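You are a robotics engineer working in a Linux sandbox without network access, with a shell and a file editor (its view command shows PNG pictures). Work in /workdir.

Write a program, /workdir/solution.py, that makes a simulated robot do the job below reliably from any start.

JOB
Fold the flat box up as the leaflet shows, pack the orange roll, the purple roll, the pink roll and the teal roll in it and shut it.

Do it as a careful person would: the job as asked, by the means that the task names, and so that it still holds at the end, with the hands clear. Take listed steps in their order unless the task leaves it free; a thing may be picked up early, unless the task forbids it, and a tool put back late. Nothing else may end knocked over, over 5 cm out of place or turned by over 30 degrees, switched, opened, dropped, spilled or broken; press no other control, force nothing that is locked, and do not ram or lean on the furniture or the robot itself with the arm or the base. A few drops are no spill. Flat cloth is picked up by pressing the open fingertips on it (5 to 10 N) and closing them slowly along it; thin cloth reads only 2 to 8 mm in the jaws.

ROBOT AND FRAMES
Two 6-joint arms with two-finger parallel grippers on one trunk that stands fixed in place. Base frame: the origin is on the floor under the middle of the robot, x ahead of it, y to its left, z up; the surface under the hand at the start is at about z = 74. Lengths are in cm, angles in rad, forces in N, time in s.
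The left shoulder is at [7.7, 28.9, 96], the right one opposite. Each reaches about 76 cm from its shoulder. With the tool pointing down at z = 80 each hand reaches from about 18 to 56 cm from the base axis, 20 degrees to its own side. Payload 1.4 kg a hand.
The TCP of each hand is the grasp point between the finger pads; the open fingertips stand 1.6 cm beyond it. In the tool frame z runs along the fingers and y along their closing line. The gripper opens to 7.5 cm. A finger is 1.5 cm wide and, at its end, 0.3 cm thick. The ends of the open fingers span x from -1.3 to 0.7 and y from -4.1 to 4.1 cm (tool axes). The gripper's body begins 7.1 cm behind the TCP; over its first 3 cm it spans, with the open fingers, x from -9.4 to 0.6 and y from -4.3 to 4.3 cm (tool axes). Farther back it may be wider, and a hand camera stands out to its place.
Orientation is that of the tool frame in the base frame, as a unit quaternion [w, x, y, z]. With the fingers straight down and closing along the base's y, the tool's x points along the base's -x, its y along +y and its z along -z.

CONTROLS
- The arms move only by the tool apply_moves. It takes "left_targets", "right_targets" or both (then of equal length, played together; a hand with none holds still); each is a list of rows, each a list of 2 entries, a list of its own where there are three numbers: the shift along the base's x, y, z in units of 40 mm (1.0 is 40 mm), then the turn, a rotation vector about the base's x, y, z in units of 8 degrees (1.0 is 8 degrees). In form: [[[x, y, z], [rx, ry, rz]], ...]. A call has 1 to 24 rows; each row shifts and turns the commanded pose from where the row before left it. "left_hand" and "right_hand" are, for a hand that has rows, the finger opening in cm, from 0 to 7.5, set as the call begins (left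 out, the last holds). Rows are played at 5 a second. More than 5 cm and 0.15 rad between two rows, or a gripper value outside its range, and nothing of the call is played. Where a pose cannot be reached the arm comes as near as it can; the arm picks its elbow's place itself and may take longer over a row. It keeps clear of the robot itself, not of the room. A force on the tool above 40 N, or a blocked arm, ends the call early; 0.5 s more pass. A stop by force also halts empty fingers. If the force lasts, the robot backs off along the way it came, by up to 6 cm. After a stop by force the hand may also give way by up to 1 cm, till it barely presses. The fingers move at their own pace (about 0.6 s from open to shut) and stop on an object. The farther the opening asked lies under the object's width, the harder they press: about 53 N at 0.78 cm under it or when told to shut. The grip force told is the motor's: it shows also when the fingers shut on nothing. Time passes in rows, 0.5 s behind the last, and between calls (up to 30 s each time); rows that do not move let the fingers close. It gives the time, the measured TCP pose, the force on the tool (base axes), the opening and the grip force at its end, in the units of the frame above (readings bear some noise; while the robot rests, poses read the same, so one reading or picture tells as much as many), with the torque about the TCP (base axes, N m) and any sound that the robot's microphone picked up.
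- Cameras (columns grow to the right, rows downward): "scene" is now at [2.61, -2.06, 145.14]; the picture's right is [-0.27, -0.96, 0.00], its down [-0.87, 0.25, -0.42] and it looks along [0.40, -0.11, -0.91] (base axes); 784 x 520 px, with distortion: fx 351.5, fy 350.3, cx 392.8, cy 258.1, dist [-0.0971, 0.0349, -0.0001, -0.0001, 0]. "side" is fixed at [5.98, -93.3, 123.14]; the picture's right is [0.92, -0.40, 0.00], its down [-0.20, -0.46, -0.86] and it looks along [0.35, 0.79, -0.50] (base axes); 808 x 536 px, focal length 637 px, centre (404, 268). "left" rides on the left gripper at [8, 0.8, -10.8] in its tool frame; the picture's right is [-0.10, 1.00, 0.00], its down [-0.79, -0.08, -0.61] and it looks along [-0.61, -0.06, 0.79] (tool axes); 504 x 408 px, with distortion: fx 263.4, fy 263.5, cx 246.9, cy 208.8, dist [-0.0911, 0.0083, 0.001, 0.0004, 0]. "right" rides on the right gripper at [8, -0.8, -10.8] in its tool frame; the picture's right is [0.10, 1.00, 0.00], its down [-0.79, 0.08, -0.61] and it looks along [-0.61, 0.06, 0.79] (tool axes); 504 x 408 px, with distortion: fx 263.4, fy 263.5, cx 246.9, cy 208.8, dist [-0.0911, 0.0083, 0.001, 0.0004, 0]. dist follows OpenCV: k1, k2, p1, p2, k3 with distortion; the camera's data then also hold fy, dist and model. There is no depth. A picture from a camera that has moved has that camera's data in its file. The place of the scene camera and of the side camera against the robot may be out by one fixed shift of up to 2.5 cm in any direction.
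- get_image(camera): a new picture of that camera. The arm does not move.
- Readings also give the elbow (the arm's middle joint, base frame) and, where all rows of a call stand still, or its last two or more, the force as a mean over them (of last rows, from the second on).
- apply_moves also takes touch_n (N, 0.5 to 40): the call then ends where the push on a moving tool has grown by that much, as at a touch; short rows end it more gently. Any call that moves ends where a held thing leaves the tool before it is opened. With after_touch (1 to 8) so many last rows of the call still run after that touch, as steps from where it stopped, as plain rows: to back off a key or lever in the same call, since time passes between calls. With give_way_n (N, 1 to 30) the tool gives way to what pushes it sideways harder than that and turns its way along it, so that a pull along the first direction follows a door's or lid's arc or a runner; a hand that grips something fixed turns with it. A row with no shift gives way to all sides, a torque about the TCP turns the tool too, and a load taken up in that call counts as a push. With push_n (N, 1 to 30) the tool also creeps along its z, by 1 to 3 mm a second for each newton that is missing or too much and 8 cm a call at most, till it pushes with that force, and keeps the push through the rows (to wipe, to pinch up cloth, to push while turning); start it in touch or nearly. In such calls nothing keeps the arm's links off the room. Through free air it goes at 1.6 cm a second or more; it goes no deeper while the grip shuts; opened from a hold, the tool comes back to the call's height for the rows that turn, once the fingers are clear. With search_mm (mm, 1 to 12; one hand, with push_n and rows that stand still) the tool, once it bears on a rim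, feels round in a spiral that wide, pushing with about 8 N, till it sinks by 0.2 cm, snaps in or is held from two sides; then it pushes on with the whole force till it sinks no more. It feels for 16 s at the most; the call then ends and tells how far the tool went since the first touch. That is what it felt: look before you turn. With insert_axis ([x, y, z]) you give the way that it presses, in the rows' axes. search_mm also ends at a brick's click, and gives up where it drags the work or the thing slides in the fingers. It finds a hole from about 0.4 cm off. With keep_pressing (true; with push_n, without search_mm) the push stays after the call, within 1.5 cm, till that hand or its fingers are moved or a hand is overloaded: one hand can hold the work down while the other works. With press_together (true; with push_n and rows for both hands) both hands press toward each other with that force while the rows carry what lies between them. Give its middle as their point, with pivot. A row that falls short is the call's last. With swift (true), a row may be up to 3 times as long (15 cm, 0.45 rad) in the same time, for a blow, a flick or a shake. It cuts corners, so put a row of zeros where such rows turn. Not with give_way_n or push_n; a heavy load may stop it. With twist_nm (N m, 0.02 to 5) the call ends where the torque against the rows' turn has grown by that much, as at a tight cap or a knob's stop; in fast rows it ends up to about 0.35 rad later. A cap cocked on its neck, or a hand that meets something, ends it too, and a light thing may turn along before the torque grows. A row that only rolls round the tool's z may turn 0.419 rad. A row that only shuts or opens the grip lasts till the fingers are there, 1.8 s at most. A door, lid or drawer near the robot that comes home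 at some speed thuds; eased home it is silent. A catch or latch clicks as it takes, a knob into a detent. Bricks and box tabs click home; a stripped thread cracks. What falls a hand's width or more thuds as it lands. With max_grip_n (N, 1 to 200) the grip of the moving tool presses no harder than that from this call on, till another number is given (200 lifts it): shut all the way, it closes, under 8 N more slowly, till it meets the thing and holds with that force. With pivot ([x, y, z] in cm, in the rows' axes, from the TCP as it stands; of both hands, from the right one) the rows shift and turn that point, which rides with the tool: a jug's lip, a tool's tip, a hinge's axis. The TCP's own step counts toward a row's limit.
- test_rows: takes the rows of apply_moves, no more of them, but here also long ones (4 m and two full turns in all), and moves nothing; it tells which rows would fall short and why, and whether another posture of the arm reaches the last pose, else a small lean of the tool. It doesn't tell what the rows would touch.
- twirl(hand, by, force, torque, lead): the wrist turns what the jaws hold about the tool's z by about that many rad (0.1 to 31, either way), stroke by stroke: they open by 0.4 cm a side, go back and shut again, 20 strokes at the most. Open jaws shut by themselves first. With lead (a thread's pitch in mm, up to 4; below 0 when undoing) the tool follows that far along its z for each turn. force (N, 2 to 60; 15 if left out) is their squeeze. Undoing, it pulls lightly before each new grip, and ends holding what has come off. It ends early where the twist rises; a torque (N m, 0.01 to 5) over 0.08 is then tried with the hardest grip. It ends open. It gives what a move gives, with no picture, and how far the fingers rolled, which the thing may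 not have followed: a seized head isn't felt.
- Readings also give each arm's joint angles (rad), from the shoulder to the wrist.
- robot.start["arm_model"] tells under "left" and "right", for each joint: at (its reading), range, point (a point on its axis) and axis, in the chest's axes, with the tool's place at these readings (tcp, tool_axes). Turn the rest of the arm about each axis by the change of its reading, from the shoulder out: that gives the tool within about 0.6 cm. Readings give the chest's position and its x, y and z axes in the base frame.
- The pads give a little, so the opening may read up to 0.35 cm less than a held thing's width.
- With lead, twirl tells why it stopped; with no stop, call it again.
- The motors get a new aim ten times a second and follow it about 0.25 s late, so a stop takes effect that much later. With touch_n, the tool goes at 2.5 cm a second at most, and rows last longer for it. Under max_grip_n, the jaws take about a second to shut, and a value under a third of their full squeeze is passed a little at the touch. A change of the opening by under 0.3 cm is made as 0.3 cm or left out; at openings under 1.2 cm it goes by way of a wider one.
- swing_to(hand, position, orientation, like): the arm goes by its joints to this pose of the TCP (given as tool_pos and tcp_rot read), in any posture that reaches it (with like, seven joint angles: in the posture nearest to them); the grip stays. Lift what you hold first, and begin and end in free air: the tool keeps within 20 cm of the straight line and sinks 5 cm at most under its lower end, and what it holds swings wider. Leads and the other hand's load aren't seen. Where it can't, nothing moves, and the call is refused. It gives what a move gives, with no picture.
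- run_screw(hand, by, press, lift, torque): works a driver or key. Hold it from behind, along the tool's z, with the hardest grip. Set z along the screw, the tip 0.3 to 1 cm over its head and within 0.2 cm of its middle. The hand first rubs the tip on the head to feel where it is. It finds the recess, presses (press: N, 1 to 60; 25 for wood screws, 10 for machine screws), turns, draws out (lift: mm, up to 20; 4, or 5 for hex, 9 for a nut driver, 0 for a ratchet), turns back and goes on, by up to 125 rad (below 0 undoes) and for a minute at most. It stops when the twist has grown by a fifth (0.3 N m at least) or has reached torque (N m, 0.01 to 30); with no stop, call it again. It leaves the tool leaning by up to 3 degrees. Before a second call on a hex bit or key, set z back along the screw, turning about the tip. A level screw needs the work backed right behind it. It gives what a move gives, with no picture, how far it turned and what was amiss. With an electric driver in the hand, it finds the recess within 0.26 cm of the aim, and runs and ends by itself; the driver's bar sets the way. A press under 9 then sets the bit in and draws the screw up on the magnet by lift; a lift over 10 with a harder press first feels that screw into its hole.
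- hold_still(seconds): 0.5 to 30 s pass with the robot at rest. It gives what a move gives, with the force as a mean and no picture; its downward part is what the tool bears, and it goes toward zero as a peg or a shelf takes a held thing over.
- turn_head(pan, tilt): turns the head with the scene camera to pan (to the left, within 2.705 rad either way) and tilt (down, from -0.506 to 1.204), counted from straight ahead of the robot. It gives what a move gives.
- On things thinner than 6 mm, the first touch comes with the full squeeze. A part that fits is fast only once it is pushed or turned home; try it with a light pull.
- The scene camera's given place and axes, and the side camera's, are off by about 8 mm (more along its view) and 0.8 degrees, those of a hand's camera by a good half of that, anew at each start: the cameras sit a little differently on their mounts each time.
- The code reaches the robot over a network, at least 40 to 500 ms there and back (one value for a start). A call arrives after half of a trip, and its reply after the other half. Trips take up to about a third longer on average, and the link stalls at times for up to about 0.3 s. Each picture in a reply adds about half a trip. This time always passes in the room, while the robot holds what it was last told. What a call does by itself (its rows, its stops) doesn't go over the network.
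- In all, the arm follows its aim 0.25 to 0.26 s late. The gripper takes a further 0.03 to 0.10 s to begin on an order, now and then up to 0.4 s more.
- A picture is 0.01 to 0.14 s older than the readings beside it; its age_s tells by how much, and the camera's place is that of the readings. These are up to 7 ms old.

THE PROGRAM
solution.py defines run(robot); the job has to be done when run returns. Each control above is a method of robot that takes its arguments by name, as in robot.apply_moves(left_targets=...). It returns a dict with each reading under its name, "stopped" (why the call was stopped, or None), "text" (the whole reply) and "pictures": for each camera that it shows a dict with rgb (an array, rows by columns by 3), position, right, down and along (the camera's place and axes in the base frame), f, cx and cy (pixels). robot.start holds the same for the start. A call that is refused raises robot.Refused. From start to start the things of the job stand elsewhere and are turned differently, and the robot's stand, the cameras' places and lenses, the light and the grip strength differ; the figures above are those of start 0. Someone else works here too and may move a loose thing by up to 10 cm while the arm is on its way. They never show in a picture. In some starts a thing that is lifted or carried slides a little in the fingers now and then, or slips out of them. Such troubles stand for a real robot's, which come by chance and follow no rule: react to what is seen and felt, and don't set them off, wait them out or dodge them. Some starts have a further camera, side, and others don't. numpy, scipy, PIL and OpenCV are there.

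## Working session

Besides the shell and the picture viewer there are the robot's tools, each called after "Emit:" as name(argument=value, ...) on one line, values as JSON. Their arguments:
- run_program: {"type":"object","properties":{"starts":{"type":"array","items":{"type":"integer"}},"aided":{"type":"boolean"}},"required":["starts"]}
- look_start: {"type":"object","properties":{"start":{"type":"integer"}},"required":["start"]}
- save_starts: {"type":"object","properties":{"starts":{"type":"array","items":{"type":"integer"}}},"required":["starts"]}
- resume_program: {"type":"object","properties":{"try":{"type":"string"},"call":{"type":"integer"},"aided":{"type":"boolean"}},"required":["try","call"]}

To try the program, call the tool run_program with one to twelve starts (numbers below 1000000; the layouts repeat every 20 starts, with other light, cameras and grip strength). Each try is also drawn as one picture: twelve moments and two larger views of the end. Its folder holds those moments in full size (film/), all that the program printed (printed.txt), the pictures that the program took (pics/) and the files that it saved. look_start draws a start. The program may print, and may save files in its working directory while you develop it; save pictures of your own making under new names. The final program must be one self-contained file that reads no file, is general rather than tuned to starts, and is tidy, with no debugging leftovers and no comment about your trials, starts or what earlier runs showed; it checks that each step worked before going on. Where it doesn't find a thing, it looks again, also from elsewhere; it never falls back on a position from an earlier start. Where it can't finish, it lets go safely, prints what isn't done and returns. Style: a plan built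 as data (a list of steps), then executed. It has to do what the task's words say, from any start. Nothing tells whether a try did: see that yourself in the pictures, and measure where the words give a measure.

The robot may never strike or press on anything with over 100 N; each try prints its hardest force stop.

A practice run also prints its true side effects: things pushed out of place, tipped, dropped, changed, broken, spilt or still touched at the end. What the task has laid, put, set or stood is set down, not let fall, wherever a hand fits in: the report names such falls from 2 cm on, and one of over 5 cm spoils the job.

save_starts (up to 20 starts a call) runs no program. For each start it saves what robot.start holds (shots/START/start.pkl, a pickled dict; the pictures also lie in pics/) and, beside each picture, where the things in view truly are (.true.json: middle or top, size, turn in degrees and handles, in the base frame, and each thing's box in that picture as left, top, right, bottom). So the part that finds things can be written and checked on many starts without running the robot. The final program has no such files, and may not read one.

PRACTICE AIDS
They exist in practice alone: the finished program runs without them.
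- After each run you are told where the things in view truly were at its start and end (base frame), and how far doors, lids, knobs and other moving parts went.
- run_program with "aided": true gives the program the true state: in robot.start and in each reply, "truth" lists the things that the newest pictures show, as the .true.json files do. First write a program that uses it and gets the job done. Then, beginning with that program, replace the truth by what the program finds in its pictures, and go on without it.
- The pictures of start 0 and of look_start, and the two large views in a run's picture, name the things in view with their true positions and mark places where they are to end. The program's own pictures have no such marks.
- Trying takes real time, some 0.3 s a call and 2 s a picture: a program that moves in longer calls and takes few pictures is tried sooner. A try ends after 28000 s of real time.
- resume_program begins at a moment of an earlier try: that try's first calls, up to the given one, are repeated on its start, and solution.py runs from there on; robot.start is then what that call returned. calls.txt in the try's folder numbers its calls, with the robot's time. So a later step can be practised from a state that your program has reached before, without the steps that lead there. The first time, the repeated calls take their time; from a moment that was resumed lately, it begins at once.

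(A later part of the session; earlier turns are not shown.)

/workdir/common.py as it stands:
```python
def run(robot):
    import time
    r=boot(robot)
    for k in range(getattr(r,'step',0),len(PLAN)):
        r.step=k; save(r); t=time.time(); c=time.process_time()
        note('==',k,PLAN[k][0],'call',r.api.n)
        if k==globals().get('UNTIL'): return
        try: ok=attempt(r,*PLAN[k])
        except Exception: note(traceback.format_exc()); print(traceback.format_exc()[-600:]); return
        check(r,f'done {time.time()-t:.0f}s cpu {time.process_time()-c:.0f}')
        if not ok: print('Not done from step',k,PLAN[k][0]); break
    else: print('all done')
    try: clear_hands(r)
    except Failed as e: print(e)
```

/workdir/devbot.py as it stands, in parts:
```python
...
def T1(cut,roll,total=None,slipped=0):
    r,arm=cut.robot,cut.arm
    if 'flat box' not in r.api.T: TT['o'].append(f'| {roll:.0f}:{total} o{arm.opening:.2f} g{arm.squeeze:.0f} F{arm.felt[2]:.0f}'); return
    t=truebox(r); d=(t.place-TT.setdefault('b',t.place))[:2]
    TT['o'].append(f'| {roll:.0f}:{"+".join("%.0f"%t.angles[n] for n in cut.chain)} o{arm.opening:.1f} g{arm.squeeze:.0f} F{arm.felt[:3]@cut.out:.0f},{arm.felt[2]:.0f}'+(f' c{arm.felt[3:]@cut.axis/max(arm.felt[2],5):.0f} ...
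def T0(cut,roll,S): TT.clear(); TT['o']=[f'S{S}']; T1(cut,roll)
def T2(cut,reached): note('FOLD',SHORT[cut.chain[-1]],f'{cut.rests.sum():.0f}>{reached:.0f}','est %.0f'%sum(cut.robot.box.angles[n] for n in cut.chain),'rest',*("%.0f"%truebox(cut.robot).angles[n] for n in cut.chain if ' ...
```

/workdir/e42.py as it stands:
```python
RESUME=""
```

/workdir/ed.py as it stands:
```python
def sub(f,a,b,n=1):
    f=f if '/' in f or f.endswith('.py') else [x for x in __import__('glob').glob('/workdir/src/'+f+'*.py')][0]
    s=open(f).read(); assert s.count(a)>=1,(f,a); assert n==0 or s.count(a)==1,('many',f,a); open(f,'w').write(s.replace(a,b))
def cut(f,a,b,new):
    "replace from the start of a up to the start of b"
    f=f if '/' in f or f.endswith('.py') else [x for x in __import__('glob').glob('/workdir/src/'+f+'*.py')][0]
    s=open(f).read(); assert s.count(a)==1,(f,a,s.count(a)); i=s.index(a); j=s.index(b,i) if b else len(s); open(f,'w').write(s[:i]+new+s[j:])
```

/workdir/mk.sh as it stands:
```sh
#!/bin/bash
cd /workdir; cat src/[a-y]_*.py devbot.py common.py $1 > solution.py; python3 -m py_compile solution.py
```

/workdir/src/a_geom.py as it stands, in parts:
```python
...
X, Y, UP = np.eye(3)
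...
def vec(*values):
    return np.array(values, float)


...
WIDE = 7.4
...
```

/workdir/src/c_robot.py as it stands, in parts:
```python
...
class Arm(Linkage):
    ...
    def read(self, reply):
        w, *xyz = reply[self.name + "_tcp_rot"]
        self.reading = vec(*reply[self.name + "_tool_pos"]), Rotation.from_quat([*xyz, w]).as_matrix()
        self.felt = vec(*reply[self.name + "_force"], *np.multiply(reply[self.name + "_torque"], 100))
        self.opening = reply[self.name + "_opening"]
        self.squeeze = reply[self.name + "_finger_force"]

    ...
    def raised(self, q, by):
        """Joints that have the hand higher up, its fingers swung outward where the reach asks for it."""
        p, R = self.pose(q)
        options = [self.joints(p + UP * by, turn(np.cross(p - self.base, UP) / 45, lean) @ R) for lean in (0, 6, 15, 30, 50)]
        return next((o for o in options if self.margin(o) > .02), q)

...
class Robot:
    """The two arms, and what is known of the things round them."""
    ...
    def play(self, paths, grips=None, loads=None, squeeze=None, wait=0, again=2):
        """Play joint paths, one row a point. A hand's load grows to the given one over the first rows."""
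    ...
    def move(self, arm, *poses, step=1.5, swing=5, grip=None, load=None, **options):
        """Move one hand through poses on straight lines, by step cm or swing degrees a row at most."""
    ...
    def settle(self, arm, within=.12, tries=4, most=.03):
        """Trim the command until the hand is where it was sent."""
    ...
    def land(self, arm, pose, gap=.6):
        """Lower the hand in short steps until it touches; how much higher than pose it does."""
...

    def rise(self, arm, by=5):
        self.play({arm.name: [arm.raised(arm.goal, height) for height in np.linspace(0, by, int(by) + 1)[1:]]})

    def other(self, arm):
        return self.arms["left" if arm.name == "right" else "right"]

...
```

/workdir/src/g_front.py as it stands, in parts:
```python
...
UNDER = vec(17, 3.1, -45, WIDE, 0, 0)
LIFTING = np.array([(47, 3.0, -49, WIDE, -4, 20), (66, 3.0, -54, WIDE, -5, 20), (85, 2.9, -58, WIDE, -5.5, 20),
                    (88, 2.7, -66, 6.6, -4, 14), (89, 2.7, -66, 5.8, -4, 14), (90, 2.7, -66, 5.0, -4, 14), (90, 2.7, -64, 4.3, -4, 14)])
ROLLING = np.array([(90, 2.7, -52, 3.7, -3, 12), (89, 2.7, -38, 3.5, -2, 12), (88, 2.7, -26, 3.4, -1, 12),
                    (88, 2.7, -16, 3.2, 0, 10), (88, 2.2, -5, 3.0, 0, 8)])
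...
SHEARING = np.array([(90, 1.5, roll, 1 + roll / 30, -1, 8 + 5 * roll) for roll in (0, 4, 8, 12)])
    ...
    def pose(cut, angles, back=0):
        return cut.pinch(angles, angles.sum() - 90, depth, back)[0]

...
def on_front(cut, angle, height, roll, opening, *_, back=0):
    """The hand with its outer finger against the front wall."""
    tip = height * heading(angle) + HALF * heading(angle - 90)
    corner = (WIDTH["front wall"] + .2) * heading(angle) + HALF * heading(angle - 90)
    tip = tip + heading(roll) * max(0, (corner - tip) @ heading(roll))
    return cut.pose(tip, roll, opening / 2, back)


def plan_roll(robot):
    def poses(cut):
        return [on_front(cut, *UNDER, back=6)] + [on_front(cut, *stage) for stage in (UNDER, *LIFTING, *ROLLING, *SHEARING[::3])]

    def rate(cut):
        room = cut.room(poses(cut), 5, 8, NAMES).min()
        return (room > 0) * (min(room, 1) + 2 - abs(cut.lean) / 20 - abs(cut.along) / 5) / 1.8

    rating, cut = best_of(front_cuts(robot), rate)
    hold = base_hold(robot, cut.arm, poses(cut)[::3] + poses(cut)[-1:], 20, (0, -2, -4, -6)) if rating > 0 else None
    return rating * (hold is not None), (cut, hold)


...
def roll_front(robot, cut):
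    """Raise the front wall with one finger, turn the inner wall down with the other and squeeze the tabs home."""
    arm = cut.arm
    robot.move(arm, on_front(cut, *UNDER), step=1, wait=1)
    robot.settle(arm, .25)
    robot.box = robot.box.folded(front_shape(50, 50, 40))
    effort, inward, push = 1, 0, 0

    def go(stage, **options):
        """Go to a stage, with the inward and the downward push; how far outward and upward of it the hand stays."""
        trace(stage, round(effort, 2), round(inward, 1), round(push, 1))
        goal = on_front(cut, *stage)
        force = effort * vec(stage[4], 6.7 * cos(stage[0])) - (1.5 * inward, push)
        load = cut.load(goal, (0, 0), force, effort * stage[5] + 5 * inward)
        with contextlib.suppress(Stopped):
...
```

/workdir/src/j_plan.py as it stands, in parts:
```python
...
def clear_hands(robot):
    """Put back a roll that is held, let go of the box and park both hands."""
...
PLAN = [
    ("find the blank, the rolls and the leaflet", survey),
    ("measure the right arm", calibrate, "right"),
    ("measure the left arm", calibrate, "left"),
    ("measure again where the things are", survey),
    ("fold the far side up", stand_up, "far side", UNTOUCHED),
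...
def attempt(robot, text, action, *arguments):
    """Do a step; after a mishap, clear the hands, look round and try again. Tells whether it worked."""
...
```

```bash
cd /workdir && cat src/f_twist.py src/g_pack.py
```

```text
# ---------------------------------------------------------------- folding a raised panel, with the other hand holding the box

BRACING = [(tool(turn(UP, heading) @ X, roll, lean), np.hypot(roll, lean))
           for heading in range(0, 360, 30) for roll in (0, 15, -15, 30, -30, 45, -45) for lean in (0, 20, -20, -40)]


def pinched(box, name, point, way, flip, back=0):
    """The hand with its fingertips round a point of a panel, pointing along way (both as on the flat blank)."""
    R = box.turns[NAMES.index(name)] @ np.c_[np.cross(UP * flip, way), UP * flip, way]
    return placed(box.on(name, point), R, (0, 0, TIP + back))


def brace_pose(robot, arm, spots, partner, press=5, later=()):
    """A pose that presses the shut fingers on one of these spots; None if there is none.

    It keeps clear of the other arm at the joints partner, and also serves with the box as it is to be later.
    """
    if robot.bracing is arm and not later and robot.clearance(arm, arm.goal, 0, touching=NAMES, other=partner) > 0:
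        return arm.pose(arm.goal)
    box = robot.box
    tips = [box.at((*spot, 2 * HALF)[:3]) for spot in spots]
    poses = [placed(tip, R) for tip in tips for R, _ in BRACING]
    p, R = (np.array(part) for part in zip(*poses))
    q = np.array([arm.joints(*pose) for pose in [(p, R), (p + 5 * UP, R)] + [carried((p, R), box, each, "base") for each in later]])
    reach, upright = np.minimum(arm.margin(q).min(0) * 10 - .6, 2), np.tile([1.5 - slant / 50 for _, slant in BRACING], len(tips))
    reach[np.min([arm.pose(joints)[0][:, 0] for joints in q], 0) < robot.brink] = 0
    flat = [name for name, R, gap in zip(NAMES, box.turns, box.distances(tips[0])) if R[2, 2] > cos(15) or gap < 1.5]
    best = 0, None
    for i in np.argsort(-reach - upright):
        if reach[i] > 0 and reach[i] + upright[i] > best[0]:
            room = min(reach[i], robot.clearance(arm, q[:2, i], 0, None, flat, partner, press, -.5).min(),
                       *(robot.clearance(arm, joints, 0, each, flat, False, press, .3) for joints, each in zip(q[2:, i], later)))
            best = max(best, ((room > 0) * (room + upright[i]), poses[i]), key=lambda pair: pair[0])
    return best[1]


def brace(robot, arm, pose, press=5, slant=0):
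    """Hold the box down with one hand."""
    if robot.bracing is arm and np.allclose(pose[0], arm.pose(arm.goal)[0]):
        return
    let_go(robot)
    note("brace", arm.name, ((pose[0] + TIP * pose[1][:, 2] - robot.box.origin) @ robot.box.R).round(1), (pose[1][:, 2] @ robot.box.R).round(1))
    robot.make_way(arm, [pose, lifted(pose, 6)])
    robot.travel(arm, lifted(pose, 5), 0)
    pose = lifted(pose, robot.land(arm, pose))
    held = 0
    try:
        for force in np.r_[np.arange(7, press - 2, 7), press + vec(0, 3, 6, 9)]:
            robot.move(arm, pose, load=wrench((slant - UP) * force, TIP * pose[1][:, 2]), wait=2)
            held = force
            if force >= press and (arm.felt[2] > .75 * press or np.linalg.norm(arm.told[0] - pose[0]) > 7.8):
                break
    except Stopped:     # the arm gives no more in this posture
        for force in np.linspace(0, max(held - 1, 4), 3)[1:]:
            robot.move(arm, pose, load=wrench((slant - UP) * force, TIP * pose[1][:, 2]), wait=1)
    robot.bracing = arm


def let_go(robot):
    arm, robot.bracing = robot.bracing, None
    if arm:
        robot.move(arm, wait=4)
        robot.rise(arm)


def ear_grips(name):
    """Ways to pinch an ear near its end (point, way, flip), each with the angle at which the inner finger meets the side."""
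    side, end = np.sign(PANELS[name][1])
    out, depth = 4.05 if end > 0 else 3.65, 1.75
    for slant in (0, -12, 12, -25, -35):
        way = vec(-side * cos(slant), end * sin(slant), 0)
        for flip in (1, -1):
            edge_slant = slant + 45 * (np.cross(UP * flip, way)[1] * end > 0)
            room = out - .55 - depth * np.tan(np.radians(edge_slant))
            yield (vec(side * (12.07 - depth), end * (8.3 + out), 0), way, flip), min(180 - np.degrees(np.arctan2(.9, room)), 165)


def on_ear(box, name, grip, angle, back=None):
    """The hand that holds an ear at an angle; with back, it is astride the ear as that stands, so far above it."""
    pose = pinched(box.folded({PANELS[name][0]: 90, name: angle}), name, *grip)
    return pose if back is None else placed(box.on(name, grip[0]), pose[1], (0, 0, TIP + back))


def plan_ear(robot, name):
    box, wall, side = robot.box, PANELS[name][0], np.sign(PANELS[name][1][0])
    rest = box.angles[name]

    def span(arm, grip, most):
        angles = np.arange(most, rest - 1, -7.)[::-1]
        q = joints_of(arm, [on_ear(box, name, grip, a) for a in angles] + [on_ear(box, name, grip, a, 6) for a in angles[:5]])
        room = np.minimum(arm.margin(q) * 10 - .6, robot.clearance(arm, q, 3, None, [name, wall], False) - .5)
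        for first in np.flatnonzero(np.minimum(room[:5], room[len(angles):]) > 0)[:1]:
            angles = angles[first:first + np.argmax(np.r_[room[first:len(angles)], -1] < 0)]
            if springs_back_to(angles[-1]) > max(rest + 2, 70):
                yield angles[-1] - first - 4 * abs(grip[1][1]) - 3 * (robot.bracing is arm), arm, grip, angles

    spots = [(-6 * side, 15.5), (0, 15.5), (-6 * side, 11), (-5 * side, -5), (-5 * side, -18)]
    options = [option for arm in robot.arms.values() for grip, most in ear_grips(name) for option in span(arm, grip, most)]
    for _, arm, grip, angles in sorted(options, key=lambda option: -option[0])[:8]:
        poses = [on_ear(box, name, grip, angles[0], 6), lifted(on_ear(box, name, grip, 90), 4)]
        hold = brace_pose(robot, robot.other(arm), spots, joints_of(arm, poses + [on_ear(box, name, grip, a) for a in angles[::-3]]))
        if hold is not None:
            return (angles[-1] - 125) / (32 if "back" in name else 22), (arm, grip, angles, hold)
    return 0, None


def fold_ear(robot, name):
    """Pinch an ear from above and turn it until it nearly lies on its side wall; it springs back to about a right angle."""
    arm, grip, angles, hold = planned(robot, plan_ear, name)

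    def pose(angle, back=None):
        return on_ear(robot.box, name, grip, angle, back)

    note("ear", name, arm.name, *grip, angles[[0, -1]])
    brace(robot, robot.other(arm), hold)
    robot.travel(arm, pose(angles[0], 6), 5.5)
    robot.look(arm.name)
    robot.move(arm, pose(angles[0], 3), step=1, wait=1)
    robot.settle(arm, .25)
    robot.move(arm, pose(angles[0], 0), step=.7, wait=1)
    robot.move(arm, pose(angles[0]), step=.5, grip=0, squeeze=200, wait=4)
    if not arm.pinches():
        raise Failed(f"the fingers missed the {name}")
    axis, done = robot.box.folded({PANELS[name][0]: 90}).crease(name)[1], 1
    while done < len(angles) and arm.felt[3:] @ -axis < 25:
        stop = max(min(done + 7, len(angles) - 3), done + 1)
        robot.move(arm, *map(pose, angles[done:stop]), swing=8, load=np.r_[0, 0, 0, 4 * axis], wait=1)
        done = stop
    rest = max(robot.box.angles[name], springs_back_to(angles[done - 1]))
    robot.box = robot.box.folded({name: rest})
    robot.move(arm, *map(pose, np.linspace(angles[done - 1], rest, 11)), pose(rest, 0), swing=8, wait=1)
    robot.move(arm, grip=3, wait=3)
    robot.move(arm, pose(rest, 3.5), step=1.2)


# ---------------------------------------------------------------- packing the rolls

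SPOTS = {"orange": (-3.3, -3.3), "purple": (3.3, -3.3), "teal": (3.3, 3.3), "pink": (-3.3, 3.3)}
ON_ROLL, OVER_WALLS = vec(-.35, 0, TIP - .8), 5.5

# Points on a finger's lower part: x, distance beyond the pad, z (tool axes).
FINGER_POINTS = np.array([(x, y, z) for z, edge, thick in ((1.7, -.7, .28), (1, -1.4, .38), (0, -2.1, .55), (-1, -2.8, .75),
                                                            (-2, -3.5, 1.15), (-3.5, -4.5, 1.75), (-5, -5.8, 2.35))
                          for x in np.linspace(edge, .55, 5) for y in (0, thick)])


def on_roll(middle, heading, lean):
    return placed(vec(*middle[:2], ROLL_FLOOR + 1.45), tool(turn(UP, heading) @ X, 0, lean), ON_ROLL)


def grasp_ratings(robot, arm, colour, middle, lean, opening):
    """For each heading of the jaws, how well the hand takes a roll at this place."""
    poses = [on_roll(middle, heading, lean) for heading in range(0, 360, 15)]
    q = np.array([joints_of(arm, [lifted(pose, by) for pose in poses]) for by in (0, OVER_WALLS)])
    finger = FINGER_POINTS + Y * opening / 2
    points = np.array([p + np.vstack([finger, finger * [1, -1, 1]]) @ R.T for p, R in poses])
    gaps = [robot.box.distances(points)[..., 1:].min(-1)]
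    gaps += [cylinder_distance(points, place, ROLL_RADIUS, ROLL_FLOOR + ROLL_HEIGHT) for name, place in robot.rolls.items() if name != colour]
    room = robot.clearance(arm, q, opening, touching=NAMES + ["rolls"], other=False).min(0)
    return np.min([arm.margin(q).min(0) * 10 - .5, room, 2 * np.min(gaps, (0, 2)) - .3, np.full(len(poses), 1.8)], 0)


def plan_carry(robot, colour):
    """The arm, the lean and the two headings that take a roll to its place in the box."""
    options = []
    for arm in robot.arms.values():
        for lean in range(-35, 36, 7):
            takes = grasp_ratings(robot, arm, colour, robot.rolls[colour], lean, WIDE)
            puts = grasp_ratings(robot, arm, colour, robot.box.at((*SPOTS[colour], 0)), lean, 6.4)
            room = min(takes.max(), puts.max())
            headings = [15 * ratings.argmax() for ratings in (takes, puts)]
            options.append((min(room * 2, room + 2 - abs(lean) / 35 + .3 * (arm.name == "left")), (arm, lean, *headings)))
    return max(options, key=lambda option: option[0])


def see_rolls(robot, view):
    """Note where the rolls are that show in a picture, and name them."""
    found = {colour: find_roll(view, colour) for colour in SPOTS}
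    found = {colour: place for colour, place in found.items() if place is not None}
    robot.rolls.update(found)
    return found


def see_packed(robot, view):
    """Note which of the rolls in a picture lie at their places, clear of where the lid's wings and flap come down."""
    for colour, place in see_rolls(robot, view).items():
        place, leeway = robot.box.local(place), .5 * (colour in robot.packed)
        robot.packed.discard(colour)
        if np.abs(place).max() < 4.3 + leeway and np.linalg.norm(place - SPOTS[colour]) < 1.8 + leeway:
            robot.packed.add(colour)


def holds_roll(arm):
    return abs(arm.opening + .2 - 2 * ROLL_RADIUS) < .7


def set_down(robot, arm, pose):
    robot.lower(arm, pose, (OVER_WALLS - .3, 4.4, 3.6, 2.8, 1.6, -.4))
    robot.move(arm, wait=1)
    robot.move(arm, grip=6.4, wait=4)
    robot.carrying = None
    robot.rise(arm, OVER_WALLS)


def carry(robot, colour):
    """Take a roll across its rim and set it down at its place in the box."""
    arm, lean, taking, putting = planned(robot, plan_carry, colour)
    note("pack", colour, arm.name, lean, taking, putting)
    expected, spot = robot.rolls[colour], vec(*SPOTS[colour], 0)
    robot.make_way(arm, [lifted(on_roll(*where, lean), 3) for where in ((expected, taking), (robot.box.at(spot), putting))])
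    robot.travel(arm, lifted(on_roll(expected, taking, lean), OVER_WALLS), WIDE)
    if colour not in see_rolls(robot, robot.view(arm.name)) or np.linalg.norm(robot.rolls[colour] - expected) > 3:
        raise Failed(f"the {colour} roll is not where it was")
    grasp = on_roll(robot.rolls[colour], taking, lean)
    robot.lower(arm, grasp, (4.4, 3.5, 2.7, 1.9, 1, 0))
    robot.move(arm, grip=0, squeeze=20, wait=6)
    if not holds_roll(arm):
        raise Failed(f"the fingers missed the {colour} roll")
    robot.carrying = arm, grasp
    del robot.rolls[colour]
    robot.rise(arm, OVER_WALLS)
    robot.travel(arm, lifted(on_roll(robot.box.at(spot), putting, lean), OVER_WALLS))
    if not holds_roll(arm):
        raise Failed(f"the {colour} roll slipped")
    view = robot.view(arm.name)
    p, R = arm.now
    held = p + R @ ON_ROLL
    seen = find_roll(view, colour, held[2] - 1.45)
    askew = np.zeros(2) if seen is None else R[:2, 0] * np.clip((seen - held[:2]) @ R[:2, 0], -1.2, 1.2)
    trace("askew", askew, seen is None)
    robot.look(arm.name, view=view)
    set_down(robot, arm, on_roll(robot.box.at(spot)[:2] - askew, putting, lean))
    robot.move(arm, wait=1)
    see_packed(robot, robot.look(arm.name))
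```

```bash
cd /workdir && cat > /tmp/p.py <<'EOF'
from ed import *
sub('c_robot','''    def rise(self, arm, by=5):
        self.play({arm.name: [arm.raised(arm.goal, height) for height in np.linspace(0, by, int(by) + 1)[1:]]})
''','''    def rise(self, arm, by=5):
        """Lift the hand. Shut fingers open a little, since card that they have been pressed on may cling to them."""
        path = [arm.raised(arm.goal, height) for height in np.linspace(0, by, int(by) + 1)[1:]]
        self.play({arm.name: path}, {arm.name: 1.3} if arm.opening < .08 else None)
''')
sub('g_front','''    arm = cut.arm
    robot.move(arm, on_front(cut, *UNDER), step=1, wait=1)
    robot.settle(arm, .25)
''','''    arm = cut.arm
    cut.middle += UP * np.clip(robot.land(arm, on_table(cut)), -1.3, 1.3)
    robot.move(arm, on_front(cut, *UNDER), step=.5, wait=1)
    robot.settle(arm, .25, 2)
''')
sub('g_front','''def plan_roll(robot):
    def poses(cut):
        return [on_front(cut, *UNDER, back=6)] + [on_front(cut, *stage) for stage in (UNDER, *LIFTING, *ROLLING, *SHEARING[::3])]
''','''def on_table(cut):
    """The hand with its outer fingertip on the table before the front wall."""
    return cut.pose(vec(4.3, .05), UNDER[2], WIDE / 2)


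def plan_roll(robot):
    def poses(cut):
        return [on_front(cut, *UNDER, back=6)] + [on_front(cut, *stage) for stage in (UNDER, *LIFTING, *ROLLING, *SHEARING[::3])]
''')
EOF
python3 /tmp/p.py; grep -n "robot.rise\|self.rise" src/*.py; grep -h -E "^[0-9]+ (land|settle)" runs/113_start4[0-9]/log.txt | grep -c .
```

```text
src/e_roll.py:199:    robot.rise(cut.arm)
src/f_twist.py:65:        robot.rise(arm)
src/g_front.py:229:    robot.rise(arm, 6)
src/g_front.py:263:    robot.rise(arm)
src/g_pack.py:69:    robot.rise(arm, OVER_WALLS)
src/g_pack.py:88:    robot.rise(arm, OVER_WALLS)
src/h_lid.py:207:    robot.rise(arm, 7)
src/h_lid.py:227:    robot.rise(robot.arms["right"], 8)
src/i_slide.py:78:        robot.rise(arm, 8)
src/j_plan.py:35:            robot.rise(arm)
2274
```

```bash
cd /workdir && grep -n -E "\b(note|trace|check|looked|T0|T1|T2|save|snap)\(" src/*.py | cut -c1-120; python3 -m pyflakes --version; python3 -m pylint --version; cat mock.py | head -70; cat dup.py
```

```text
src/b_vision.py:224:    pixels = view.focal[0] * np.sqrt(np.trace(prior[:3, :3]) / np.sum((view.eye - box.origin) ** 2) 
src/c_robot.py:384:        looked(self, camera, fit, tries)
src/e_roll.py:179:    note("thumb", chain, arm.name, cut.along, cut.lean, cut.flip, cut.steepest, f"rest {cut.rests.sum(
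src/e_roll.py:210:    T0(cut, roll, squeeze)
src/e_roll.py:222:        T1(cut, roll, total, slipped)
src/e_roll.py:231:    T2(cut, reached)
src/e_roll.py:249:        trace(f"total {total:.0f} roll {roll:.0f} opening {opening:.2f} wider {arm.opening + .25 - ope
src/e_roll.py:320:    note("curl", chain, arm.name, cut.along, cut.lean, cut.flip, first, last, round(depth, 1))
src/f_twist.py:44:    note("brace", arm.name, ((pose[0] + TIP * pose[1][:, 2] - robot.box.origin) @ robot.box.R).round(1
src/f_twist.py:116:    note("ear", name, arm.name, *grip, angles[[0, -1]])
src/g_front.py:85:    note("raise", arm.name, cut.along, cut.lean, cut.flip, cut.most, round(depth, 1))
src/g_front.py:95:        trace(angles.round(), np.round(force, 1))
src/g_front.py:147:    note("roll", cut.arm.name, cut.along, cut.lean, cut.flip)
src/g_front.py:154:    check(robot, "front")
src/g_front.py:170:        trace(stage, round(effort, 2), round(inward, 1), round(push, 1))
src/g_pack.py:75:    note("pack", colour, arm.name, lean, taking, putting)
src/g_pack.py:97:    trace("askew", askew, seen is None)
src/h_lid.py:49:    note("back", arm.name, cut.along, cut.lean, cut.flip, most, round(depth, 1))
src/h_lid.py:153:    note("shut", style, ((stop[0] + TIP * stop[1][:, 2] - robot.box.origin) @ robot.box.R).round(1), (s
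src/h_lid.py:184:        trace(round(lid), round(flap), depth, round(push, 1), round(press, 1))
src/h_lid.py:220:        check(robot, f"tuck {style}")
src/i_slide.py:59:    note("slide", robot.box.place.round(1), place, {n: ((p + TIP * R[:, 2] - robot.box.origin) @ robot
src/i_slide.py:121:    note("room", [need[1].__name__ for need in needs], round(rating, 2), round(best, 2), place)
src/j_plan.py:93:    note("cal", name, np.degrees(arm.offset).round(1))
src/j_plan.py:138:    note(f"vantage {rating:.1f}")
src/j_plan.py:152:        check(robot, "measured")
src/j_plan.py:195:        check(robot, "rolled")
src/j_plan.py:200:            check(robot, "pressed")
src/j_plan.py:217:        check(robot, "back")
src/j_plan.py:243:        check(robot, "shut")
src/j_plan.py:281:            note("FAILED", trouble)
src/j_plan.py:282:            check(robot, "failed")
"""Dry run without physics or pictures. usage: mock.py start [call]"""
import sys,pickle,json,glob,os,copy,types,numpy as np,cv2
from scipy.spatial.transform import Rotation as Rt
G={'__name__':'sol'}; exec(compile(open('/workdir/solution.py').read(),'solution.py','exec'),G)
def frames():
    f=sys._getframe()
    while f: yield f; f=f.f_back
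def inside(n): return next((f for f in frames() if f.f_code.co_name==n),None)
LEAF={0:(60.5,-21,-6),1:(64.5,-30.5,14),2:(60,-29.5,14),3:(67.5,-12,10),4:(59,-20,0),5:(52.5,-15,14),6:(58.5,-25.5,2),7:(55,-24.5,-2),8:(60,-30,4),9:(64,-18,8)}
class Refused(Exception): pass
class Mock:
    Refused=Refused
    def __init__(s,i):
        s.start=st=pickle.load(open(f'/workdir/shots/{i}/start.pkl','rb')); s.T=T={}
        for f in glob.glob(f'/workdir/shots/{i}/pics/*.true.json'):
            for t in json.load(open(f))['things']: T[t['name']]=t
        st['truth']=[]; s.o={k:copy.deepcopy(v) for k,v in st.items() if k not in('pictures','truth','arm_model')}; s.o['text']=''
        s.rolls={n[:-5]:np.array(t['centre'][:2]) for n,t in T.items() if n.endswith(' roll')}
    def reply(s):
        r=G.get('CUR'); f=inside('land'); s.o['heard']='click, click' if inside('press_home') else None
        for h,a in r.arms.items():
            p,R=a.pose(a.aim); s.o[h+'_tool_pos']=list(p); s.o[h+'_tcp_rot']=list(np.roll(Rt.from_matrix(R).as_quat(),1)); s.o[h+"_force"]=[0,0,8 if f and f.f_locals.get('height',1)<.1 else 0]; s.o[h+'_torque']=[0,0,0]
        s.o['time_s']+=1; s.o['stopped']=None; return dict(s.o)
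    def apply_moves(s,**k):
        for h in('left','right'):
            if h+'_hand' in k: assert h+'_targets' in k; s.o[h+'_opening']=k[h+'_hand'] or (5.2 if inside('carry') and not inside('slide') else .9 if inside('roll_front') and not inside('brace') else .2)
            f=inside('fold')
            if f and h+'_targets' in k and 'opening' in f.f_locals and not inside('lift_thumb'): s.o[h+'_opening']=f.f_locals['opening']-f.f_locals['squash']; s.o[h+'_finger_force']=5
            assert len(k.get(h+'_targets',[]))<=24 and np.isfinite(np.array(k.get(h+'_targets',[0]))).all()
        f=inside('set_down')
        if f and inside('carry'): s.rolls[inside('carry').f_locals['colour']]=(f.f_locals['pose'][0]+f.f_locals['pose'][1]@G['ON_ROLL'])[:2]
        return s.reply()
    def swing_to(s,**k): return s.reply()
    hold_still=turn_head=swing_to
i=int(sys.argv[1]); m=Mock(i); tb=m.T['flat box']; rng=np.random.default_rng(int(os.environ.get('SEED',0)))
def look(r,camera,ranges=None,slid=.6,guesses=None,view=None):
    r.box=r.box or G['Box']((*tb['centre'][:2],(tb['yaw']+360)%360-180))
    if inside('stand_up') and ranges and inside('stand_up').f_locals['name'].endswith('side'): r.box=r.box.folded({n:min(r.box.angles[n],82) for n in ranges})
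    if camera!='scene' and not inside('calibrate'): r.box=G['Box'](r.box.place+rng.normal(0,1,3)*[.1,.1,.4]*(5 if inside('slide') else 1),r.box.angles)
G['Robot'].look=look; G['Robot'].view=lambda r,c:None; G['find_box']=lambda v,k:True; G['find_roll']=lambda v,c,*a:None if a else m.rolls[c]
TR=np.mean(list(m.rolls.values()),0); L=LEAF.get(i,(TR[0]+20,TR[1]-33,5)); G['find_leaflet']=lambda v:(np.array([*L[:2],74.]),-G['turn'](G['UP'],L[2])@G['X'])
os.makedirs(f'/tmp/mock{i}',exist_ok=True); os.chdir(f'/tmp/mock{i}'); G['MOCK']=True; [os.remove(f) for f in glob.glob('*.txt')]
if len(sys.argv)>2:
    H=pickle.load(open(glob.glob(f'/workdir/runs/{G["RESUME"]}*/state.pkl')[0],'rb')); t=[t for t,v in H.items() if pickle.loads(v)['n']==int(sys.argv[2])][0]
    m.start['time_s']=m.o['time_s']=t
G['run'](m)
import ast,glob,collections
names=collections.defaultdict(list)
for f in sorted(glob.glob('src/[a-y]_*.py'))+['devbot.py','common.py']:
    t=ast.parse(open(f).read())
    for n in t.body:
        if isinstance(n,(ast.FunctionDef,ast.ClassDef)): names[n.name].append(f)
        elif isinstance(n,ast.Assign):
            for tg in n.targets:
                for x in ast.walk(tg):
                    if isinstance(x,ast.Name): names[x.id].append(f)
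for k,v in names.items():
    if len(v)>1: print(k,v)
python3.13: No module named pyflakes
python3.13: No module named pylint
```

```bash
cd /workdir && cat src/b_vision.py src/b_where.py
```

```text
# ---------------------------------------------------------------- pictures

COARSE = 3
TINTS = {"orange": (23, 9, .56), "purple": (268, 20, .28), "pink": (340, 16, .22), "teal": (184, 18, .3),
         "card": (31, 14, .24)}     # hue, its leeway and the least saturation


def colours(view):
    """Hue, saturation and brightness, with the colour cast taken out."""
    rgb = cv2.GaussianBlur(view.rgb.astype(np.float32), (0, 0), .7) / 255
    hsv = cv2.cvtColor(rgb, cv2.COLOR_RGB2HSV)
    grey = np.r_[rgb[(hsv[..., 1] < .25) & (hsv[..., 2] > .25)], np.ones((1, 3), np.float32)]
    return cv2.cvtColor(rgb / np.median(grey / grey.mean(1, keepdims=True), 0), cv2.COLOR_RGB2HSV)


def tinted(hsv, name):
    hue, leeway, least = TINTS[name]
    return (np.abs((hsv[..., 0] - hue + 180) % 360 - 180) < leeway) & (hsv[..., 1] > least) & (hsv[..., 2] > .1)


def sample(image, pixels):
    """The image's values at pixels, which have two leading axes."""
    pixels = np.asarray(pixels, np.float32)
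    return cv2.remap(image, pixels[..., 0], pixels[..., 1], cv2.INTER_LINEAR, borderMode=cv2.BORDER_REPLICATE)


class View:
    """A picture with its camera. Balls stand for the arms in it."""

    def __init__(self, picture):
        self.rgb = np.asarray(picture["rgb"])
        self.eye = np.array(picture["position"], float)
        self.R = Rotation.from_matrix(np.array([picture[k] for k in ("right", "down", "along")]).T).as_matrix()
        self.focal = vec(picture["f"], picture.get("fy", picture["f"]))
        self.centre = vec(picture["cx"], picture["cy"])
        self.lens = np.array(picture.get("dist", [0] * 5), float)
        self.size = np.array(self.rgb.shape[1::-1])
        self.balls = np.zeros((0, 3)), np.zeros(0)
        smooth = cv2.GaussianBlur(self.rgb.astype(np.float32), (0, 0), .7)
        self.brown, self.light = smooth[..., 0] - smooth[..., 2], smooth.mean(-1)

    def shifted(self, change):
        view = copy.copy(self)
        view.eye, view.R = self.eye + change[:3], cv2.Rodrigues(np.array(change[3:6]))[0] @ self.R
        return view

    def project(self, points):
        q = (points - self.eye) @ self.R
        u = q[..., :2] / np.maximum(q[..., 2:], 1e-3)
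        u = u * np.minimum(1, 1.7 / (np.linalg.norm(u, axis=-1, keepdims=True) + 1e-9))
        r = (u * u).sum(-1, keepdims=True)
        k1, k2, p1, p2, k3 = self.lens
        tilt = vec(p2, p1)
        return (u * (1 + r * (k1 + r * (k2 + r * k3)) + 2 * (u @ tilt)[..., None]) + r * tilt) * self.focal + self.centre

    def rays(self, pixels):
        K = np.array([[self.focal[0], 0, self.centre[0]], [0, self.focal[1], self.centre[1]], [0, 0, 1]])
        u = cv2.undistortPointsIter(np.array(pixels, float).reshape(-1, 1, 2), K, self.lens, None, None, (3, 30, 1e-7))
        return unit(np.c_[u[:, 0], np.ones(len(u))]) @ self.R.T

    def on_plane(self, pixels, z):
        rays = self.rays(pixels)
        return self.eye + rays * ((z - self.eye[2]) / rays[:, 2:])

    def cover(self, centres, radii):
        self.balls = (centres - self.eye) @ self.R, radii

    def sees(self, points, border=5):
        """Whether points are in the picture and not behind an arm."""
        pixels, (centres, radii) = self.project(points), self.balls
        along = unit(points - self.eye) @ self.R @ centres.T
        hidden = ((centres ** 2).sum(1) - along ** 2 < radii ** 2) & (along > 0)
        hidden &= along - radii < np.linalg.norm(points - self.eye, axis=1)[:, None]
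        return (pixels > border).all(1) & (pixels < self.size - border - 1).all(1) & ~hidden.any(1)

    def sort_pixels(self):
        """Coarse maps of where there is card (1) or plainly none (-1), and of where there are rolls."""
        hsv = colours(self)[::COARSE, ::COARSE]
        grid = np.stack(np.meshgrid(*(np.arange(0, count, COARSE) for count in self.size)), -1)
        shown = self.sees(self.eye + 200 * self.rays(grid)).reshape(grid.shape[:2]) & (hsv[..., 2] > .1)
        self.cell = 2 * (COARSE * (self.eye[2] - TABLE) / self.focal[0]) ** 2
        self.rolls = tinted(hsv, "purple") | tinted(hsv, "pink") | tinted(hsv, "teal")
        self.card = (2 * (tinted(hsv, "card") | tinted(hsv, "orange")) - 1) * (shown & ~self.rolls)


# The outline of a finger as its camera sees it: x, distance beyond the pad, z (tool axes).
FINGER_BACK = np.array([(.55, .07, 1.56), (.55, .28, 1.56), (.55, .75, -1.1), (.55, 2.34, -4.9)])
FINGER_PAD = np.array([(.3, .07, 1.8), (-.7, .07, 1.73), (-1.4, .07, 1.07), (-4.2, .07, -3.07)])


def mount_shift(view, pose, opening):
    """How far a hand camera sits off its told place (tool axes), found from the fingers' outline."""
    points, tangents = [], []
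    for side in (-1, 1):
        for line, way in ((FINGER_BACK, 1), (FINGER_PAD, -1)):
            line = (line + [0, opening / 2, 0]) * [1, side, 1]
            for a, b in zip(line, line[1:]):
                count = int(np.clip(np.linalg.norm(b - a) * 6, 2, 14))
                points += [a + (b - a) * (i + .5) / count for i in range(count)]
                tangents += [unit(b - a) * way * side] * count
    p, R = pose
    points, tangents = np.array(points) @ R.T + p, np.array(tangents) @ R.T
    normals = unit(view.project(points + .05 * tangents) - view.project(points))[:, ::-1] * [1, -1]
    light = np.log(view.light + 40)
    best = np.zeros(3)
    for step, count, width in ((.17, 10, 3), (.05, 4, 1.5), (.02, 3, 1.2)):
        shifts = best + np.stack(np.meshgrid(*[np.arange(-count, count + 1) * step] * 3), -1).reshape(-1, 3)
        pixels = view.project(points - (shifts @ R.T)[:, None])
        rise = sample(light, pixels + normals * width) - sample(light, pixels - normals * width)
        best = shifts[np.clip(rise, -.2, .4).mean(1).argmax()]
    steps = np.arange(-3, 3.1, .25)
    for _ in range(2):
        pixels = view.project(points - R @ best)
        rise = np.maximum(np.diff(sample(view.light, pixels[:, None] + normals[:, None] * steps[:, None])), 1e-3) ** 2
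        offsets = (rise * (steps[1:] - .125)).sum(1) / rise.sum(1)
        J = ((view.project(points - R @ best - .01 * R.T[:, None]) - pixels) * normals).sum(-1).T / .01
        weight = 1 / (1 + (offsets / .7) ** 2)
        best = best + np.linalg.solve((J.T * weight) @ J, (J.T * weight) @ offsets)
    return best


def card_edges(view, box, names=NAMES):
    """Points where the card's brown should end in the picture, the pixel ways out of it, and their panels."""
    pick = np.isin(EDGE_OWNERS, [NAMES.index(n) for n in names])
    owners = EDGE_OWNERS[pick]
    points = np.einsum("nij,nj->ni", box.turns[owners], EDGE_POINTS[pick]) + box.shifts[owners]
    tangents = np.einsum("nij,nj->ni", box.turns[owners], EDGE_TANGENTS[pick])
    seen = view.sees(points)
    points, tangents, owners = points[seen], tangents[seen], owners[seen]
    depth = np.linalg.norm(points - view.eye, axis=1)
    across = unit(np.cross(tangents, points - view.eye)) * (depth / view.focal[0])[:, None]
    kinds, depths = box.cast(view.eye, unit(np.concatenate([points + k * across for k in (-1.6, -.3, .3, 1.6)]) - view.eye))
    face, depths = (kinds == 2).reshape(4, -1), depths.reshape(4, -1)
    good = (face[0] == face[1]) & (face[2] == face[3]) & (face[1] != face[2]) & (depths[1:3].min(0) > depth - .5)
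    across *= np.where(face[0], 1, -1)[:, None]
    along = unit(view.project(points + .05 * tangents) - view.project(points))
    normals = along[:, ::-1] * [1, -1]
    normals *= np.sign(((view.project(points + across) - view.project(points)) * normals).sum(1))[:, None]
    return points[good], normals[good], owners[good]


def edge_rates(view, box, points, normals, owners, creases):
    """How many pixels edge points move outward with the camera's shift and turn, and with a degree of each crease."""
    motions = [-axis + 0 * points for axis in np.eye(3)] + [-np.cross(axis, points - view.eye) for axis in np.eye(3)]
    for name in creases:
        middle, axis = box.crease(name)
        moved = np.isin(owners, [NAMES.index(n) for n in family(name)])
        motions.append(np.cross(axis, points - middle) * moved[:, None] * np.radians(1))
    return ((view.project(points + 1e-4 * np.array(motions)) - view.project(points)) * normals).sum(-1).T / 1e-4


def brown_drop(view, pixels, normals, width=1.5):
    """How sharply the brown ends at pixels; about 0.3 at a clear edge."""
    inside, outside = pixels - normals * width, pixels + normals * width
    return (sample(view.brown, inside) - sample(view.brown, outside)) / (sample(view.light, inside) + 15)


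def edge_offsets(view, points, normals, reach):
    """How many pixels from each point the brown really ends, and whether it does."""
    steps = np.arange(-reach, reach + .1, .5)
    pixels = view.project(points)[:, None] + normals[:, None] * steps[:, None]
    drop = brown_drop(view, pixels, normals[:, None])
    best = (np.minimum(drop, .25) + .2 * drop - .08 * (steps / reach) ** 2).argmax(1)
    weight = np.exp(-.5 * ((steps - steps[best, None]) / 1.2) ** 2) * np.maximum(drop, 1e-3) ** 3
    return (weight * steps).sum(1) / weight.sum(1), drop[np.arange(len(best)), best] > .07


def edge_score(view, box, names, slack=1.5):
    """Evidence for these panels' being as the box has them: edges found count for it, missing ones against."""
    points, normals, _ = card_edges(view, box, names)
    if not len(points):
        return 0.0
    pixels = view.project(points)[:, None] + normals[:, None] * vec(-slack, 0, slack)[:, None]
    drop = (brown_drop(view, pixels, normals[:, None]) * [.8, 1, .8]).max(1)
    return float((np.clip(drop, 0, .2) / .2 - .3).sum())


def area_score(view, box):
    """Evidence for the box's outline: card inside it counts for it; anything else, and rolls where the lid is, against."""
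    mask = np.zeros(view.card.shape, np.uint8)
    for name in sorted(NAMES, key="lid".__eq__):
        cv2.fillPoly(mask, [np.int32(view.project(box.on(name, OUTLINES[name])) * 16 / COARSE)], 1 + (name == "lid"), shift=4)
    return view.cell * (view.card[mask > 0].sum() - 3 * view.rolls[mask > 1].sum())


class Fit:
    """A camera's pose against the box, and some creases, fitted to the card's edges.

    prior is the covariance of the camera's shift and turn; creases gives each free crease's spread.
    """

    def __init__(self, view, box, prior, creases, reaches, start=np.zeros(6), names=NAMES):
        view = view.shifted(start)
        known = np.diag(np.r_[np.zeros(6), [1 / spread ** 2 for spread in creases.values()]])
        known[:6, :6] = np.linalg.inv(prior)
        total, information, self.agree, self.count = np.r_[start, np.zeros(len(creases))], known, 0, 0
        for reach in reaches:
            points, normals, owners = card_edges(view, box, names)
            if len(points) < 8:
                break
            offsets, found = edge_offsets(view, points, normals, reach)
            J = edge_rates(view, box, points, normals, owners, creases)
            change = np.zeros(len(total))
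            for scale in np.geomspace(reach, max(.7, reach / 6), 6):
                weight = found / (1 + ((offsets - J @ change) / scale) ** 2) ** 2 / (2.5 * scale) ** 2
                information = (J.T * weight) @ J + known
                change = np.linalg.solve(information, (J.T * weight) @ offsets - known @ total)
            total += change
            view = view.shifted(change)
            box = box.folded({n: box.angles[n] + d for n, d in zip(creases, change[6:])})
            self.agree, self.count = int((found & (np.abs(offsets - J @ change) < 1.5)).sum()), len(points)
        self.view, self.box, self.change, self.spread = view, box, total[:6], np.linalg.inv(information)[:6, :6]
        self.score = edge_score(view, box, NAMES, 1) + area_score(view, box) - self.change @ known[:6, :6] @ self.change

    @property
    def good(self):
        return self.agree >= max(30, .5 * self.count)


def best_fit(view, box, prior, loose, ranges):
    """The best of several fits. loose gives the spread of creases that are about known, ranges the span of the rest."""
    pixels = view.focal[0] * np.sqrt(np.trace(prior[:3, :3]) / np.sum((view.eye - box.origin) ** 2) + np.trace(prior[3:, 3:]))
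    reaches = [r for r in (40, 30, 20, 14, 9) if r < 2 * pixels] + [6, 4, 3]
    unsure = {n for name in ranges for n in family(name)}
    starts = [np.zeros(6)]
    if pixels > 12:
        draws = np.random.default_rng(0).multivariate_normal(np.zeros(6), prior, 100)
        starts += sorted(draws, key=lambda draw: -area_score(view.shifted(draw), box))[:4 if pixels < 35 else 8]
    sure = [n for n in NAMES if n not in unsure]
    fits = [Fit(view, box, prior, loose, reaches, start, names) for start in starts for names in ([sure, NAMES] if ranges else [sure])]
    best = max(fits, key=lambda fit: fit.score)
    free = {**loose, **{name: 8.0 for name in ranges}}
    for name in list(ranges) * min(2, len(ranges)):
        seed, shapes = best, [best.box.folded({name: angle}) for angle in np.arange(ranges[name][0], ranges[name][1] + 1, 2.0)]
        scores = np.array([edge_score(seed.view, shape, family(name)) + area_score(seed.view, shape) for shape in shapes])
        peaks = [i for i in np.argsort(-scores) if scores[i] >= scores[max(0, i - 3):i + 4].max()]
        fits = [Fit(view, shapes[i], prior, free, (6, 4, 3), seed.change) for i in peaks[:4]]
        best = max(fits, key=lambda fit: fit.score)
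    return best


# ---------------------------------------------------------------- finding the things on the table

ROLL_RADIUS, ROLL_HEIGHT, ROLL_FLOOR = 2.7, 2.2, TABLE + .3


def find_roll(view, colour, floor=ROLL_FLOOR):
    """The middle of a roll that lies flat at this height; None if it is not seen."""
    mask = tinted(colours(view), colour).astype(np.uint8)
    _, _, stats, middles = cv2.connectedComponentsWithStats(cv2.morphologyEx(mask, cv2.MORPH_CLOSE, np.ones((3, 3))))
    mask = cv2.GaussianBlur(mask.astype(np.float32), (0, 0), 1)
    ring = np.array([turn(UP, angle) @ X for angle in range(0, 360, 8)])
    best = .4, None
    for i in 1 + np.argsort(-stats[1:, 4])[:4]:
        middle = view.on_plane(middles[i], floor + 1.8)[0] - 1.8 * UP
        if stats[i, 4] < 40 or not 10 < middle[0] < 80 or abs(middle[1]) > 80:
            continue
        for step, count, band in ((.25, 10, .45), (.06, 5, .25)):
            rim = ROLL_RADIUS * ring + ROLL_HEIGHT * UP * (ring @ (view.eye - middle) < ROLL_RADIUS)[:, None]
            shifts = np.stack(np.meshgrid(*[np.arange(-count, count + 1) * step] * 2, 0), -1).reshape(-1, 3)
            inside, outside = (sample(mask, view.project((middle + shifts)[:, None] + rim + k * band * ring)) for k in (-1, 1))
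            scores = (inside - outside).mean(1)
            middle = middle + shifts[scores.argmax()]
        best = max(best, (scores.max(), middle[:2]), key=lambda pair: pair[0])
    return best[1]


CELL = .5
MAP = np.stack(np.meshgrid(np.arange(10, 90, CELL), np.arange(-90, 50, CELL), TABLE, indexing="ij"), -1)[:, :, 0]
HIDDEN = MAP[..., 0] < 20       # the robot's own plate hides this much of the table


def from_above(view, image):
    """An image of the scene camera as a map of the table's plane."""
    return sample(image.astype(np.float32), view.project(MAP))


def best_match(evidence, shapes, headings):
    """Where a stencil gathers most evidence, and what share of the best possible. shapes gives its weighted outlines at a heading."""
    best, half = (-np.inf, None), 70
    for heading in headings:
        stencil = np.zeros((2 * half + 1,) * 2, np.float32)
        for weight, outline in shapes(heading):
            cv2.fillPoly(stencil, [np.int32((outline[:, 1::-1] / CELL + half) * 16)], weight, shift=4)
        scores = cv2.filter2D(np.float32(evidence), -1, stencil, borderType=cv2.BORDER_CONSTANT) / np.abs(stencil).sum()
        cell = np.unravel_index(scores.argmax(), scores.shape)
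        best = max(best, (scores[cell], vec(*MAP[cell][:2], heading)), key=lambda pair: pair[0])
    return best


def find_box(view, known=None):
    """The flat blank, or the box in a known shape and near a known place; None if it is not seen."""
    def shapes(heading):
        box = Box((*(known.place[:2] if known else (0, 0)), heading), known and known.angles)
        for name in NAMES:
            corners = box.on(name, OUTLINES[name]) - view.eye
            yield 1, view.eye + corners * (TABLE - view.eye[2]) / corners[:, 2:] - box.origin

    evidence = (2 * from_above(view, tinted(colours(view), "card")) - 1) * ~HIDDEN
    share, place = best_match(evidence, shapes, known.place[2] + np.arange(-44, 45, 2) if known else np.arange(-180, 180, 2))
    return Box(place, known and known.angles) if share > .3 else None


def find_leaflet(view):
    """The middle of the leaflet's foot and the level way that it faces; None if it is not seen."""
    def shapes(heading):
        for weight, front, half in ((-1, -4, 25), (1, 0, 21.5)):
            corners = [(front, -half, 0), (front, half, 0), (7, half + 1, 0), (7, -half - 1, 0)]
            yield weight, np.array(corners) @ turn(UP, heading).T

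    hsv = colours(view)
    bright = cv2.morphologyEx(from_above(view, hsv[..., 2]), cv2.MORPH_CLOSE, np.ones((3, 3)))
    bright = np.clip(8 * np.log(bright / np.median(bright[30:110, 60:240]) + .01) - 1.3, -1, 1)
    cream = cv2.blur(from_above(view, (np.abs(hsv[..., 0] - 45) < 35) & (hsv[..., 1] > .04)), (3, 3))
    evidence = np.minimum(bright, 2 * cream - .6) * (1 - from_above(view, tinted(hsv, "card"))) * ~HIDDEN
    share, place = best_match(evidence, shapes, np.arange(-40, 41, 2))
    return (vec(*place[:2], TABLE), -turn(UP, place[2]) @ X) if share > .2 else None
```

```bash
cd /workdir && cat > final_run.py <<'EOF'


def run(robot):
    robot, steps = Robot(robot), list(PLAN)
    while steps and attempt(robot, *steps[0]):
        steps.pop(0)
    if steps:
        print("Not done:", "; ".join(text for text, *_ in steps))
    try:
        clear_hands(robot)
    except (Failed, robot.api.Refused) as trouble:
        print("The hands could not be parked:", trouble)
EOF
cat > build.py <<'EOF'
"""The final program: src without the development lines."""
import glob,re,ast,collections,builtins
head='''"""Fold the flat box up as its leaflet shows, pack the four rolls in it and shut it.

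The cameras measure the box by fitting a model of its panels to the card's edges. Each fold is planned in box axes,
and the box is slid to where the arms reach it. PLAN, at the end, lists the steps; each checks its own result.
"""

'''
text=''.join(open(f).read() for f in sorted(glob.glob('/workdir/src/[a-y]_*.py')))+open('/workdir/final_run.py').read()
text=head+''.join(l for l in text.splitlines(True) if not re.match(r'\s+(note|trace|check|looked|T0|T1|T2)\(',l))
tree=ast.parse(text); open('/workdir/final.py','w').write(text)
loads=collections.Counter(n.id for n in ast.walk(tree) if isinstance(n,ast.Name) and isinstance(n.ctx,ast.Load))
attrs=collections.Counter(n.attr for n in ast.walk(tree) if isinstance(n,ast.Attribute) and isinstance(n.ctx,ast.Load))
bound={n.id for n in ast.walk(tree) if isinstance(n,ast.Name) and not isinstance(n.ctx,ast.Load)}|{n.name for n in ast.walk(tree) if isinstance(n,(ast.FunctionDef,ast.ClassDef,ast.ExceptHandler))}|{n.arg for n in ast.walk(tree) if isinstance(n,ast.arg)}|{(a.asname or a.name) for n in ast.walk(tree) if isinstance(n,(ast.Import,ast.ImportFrom)) for a in n.names}|set(dir(builtins))
print('undefined',set(loads)-bound)
for n in tree.body:
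    names=[n.name] if isinstance(n,(ast.FunctionDef,ast.ClassDef)) else [x.id for t in n.targets for x in ast.walk(t) if isinstance(x,ast.Name)] if isinstance(n,ast.Assign) else []
    for k in names:
        if not loads[k] and k!='run': print('unused',k)
    if isinstance(n,ast.ClassDef):
        for m in n.body:
            if isinstance(m,ast.FunctionDef) and not attrs[m.name] and m.name[0]!='_': print('unused method',m.name)
for n in ast.walk(tree):
    if isinstance(n,ast.Attribute) and isinstance(n.ctx,ast.Store) and not attrs[n.attr]: print('unused attr',n.attr,n.lineno)
    if isinstance(n,ast.FunctionDef):
        used={x.id for x in ast.walk(n) if isinstance(x,ast.Name) and isinstance(x.ctx,ast.Load)}
        for k in {x.id for x in ast.walk(n) if isinstance(x,ast.Name) and isinstance(x.ctx,ast.Store)}|{a.arg for a in n.args.args}:
            if k not in used and k not in('_','self'): print('unused local',n.name,k)
print(len(text.splitlines()),'lines; longest',max(map(len,text.splitlines())))
EOF
export OMP_NUM_THREADS=1 OPENBLAS_NUM_THREADS=1; python3 build.py; python3 dup.py; ./mk.sh e42.py && time python3 mock.py 0; grep -c FAILED /tmp/mock0/notes.txt; tail -3 /tmp/mock0/notes.txt
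```

```text
undefined set()
2506 lines; longest 144
Robot ['src/c_robot.py', 'devbot.py']
all done
0
815 tuck (0, -1) 36,-11,0
822 shut 36,-11,0
822 done 5s cpu 5 36,-11,0
real	2m3.292s
user	2m1.194s
sys	0m1.921s
```

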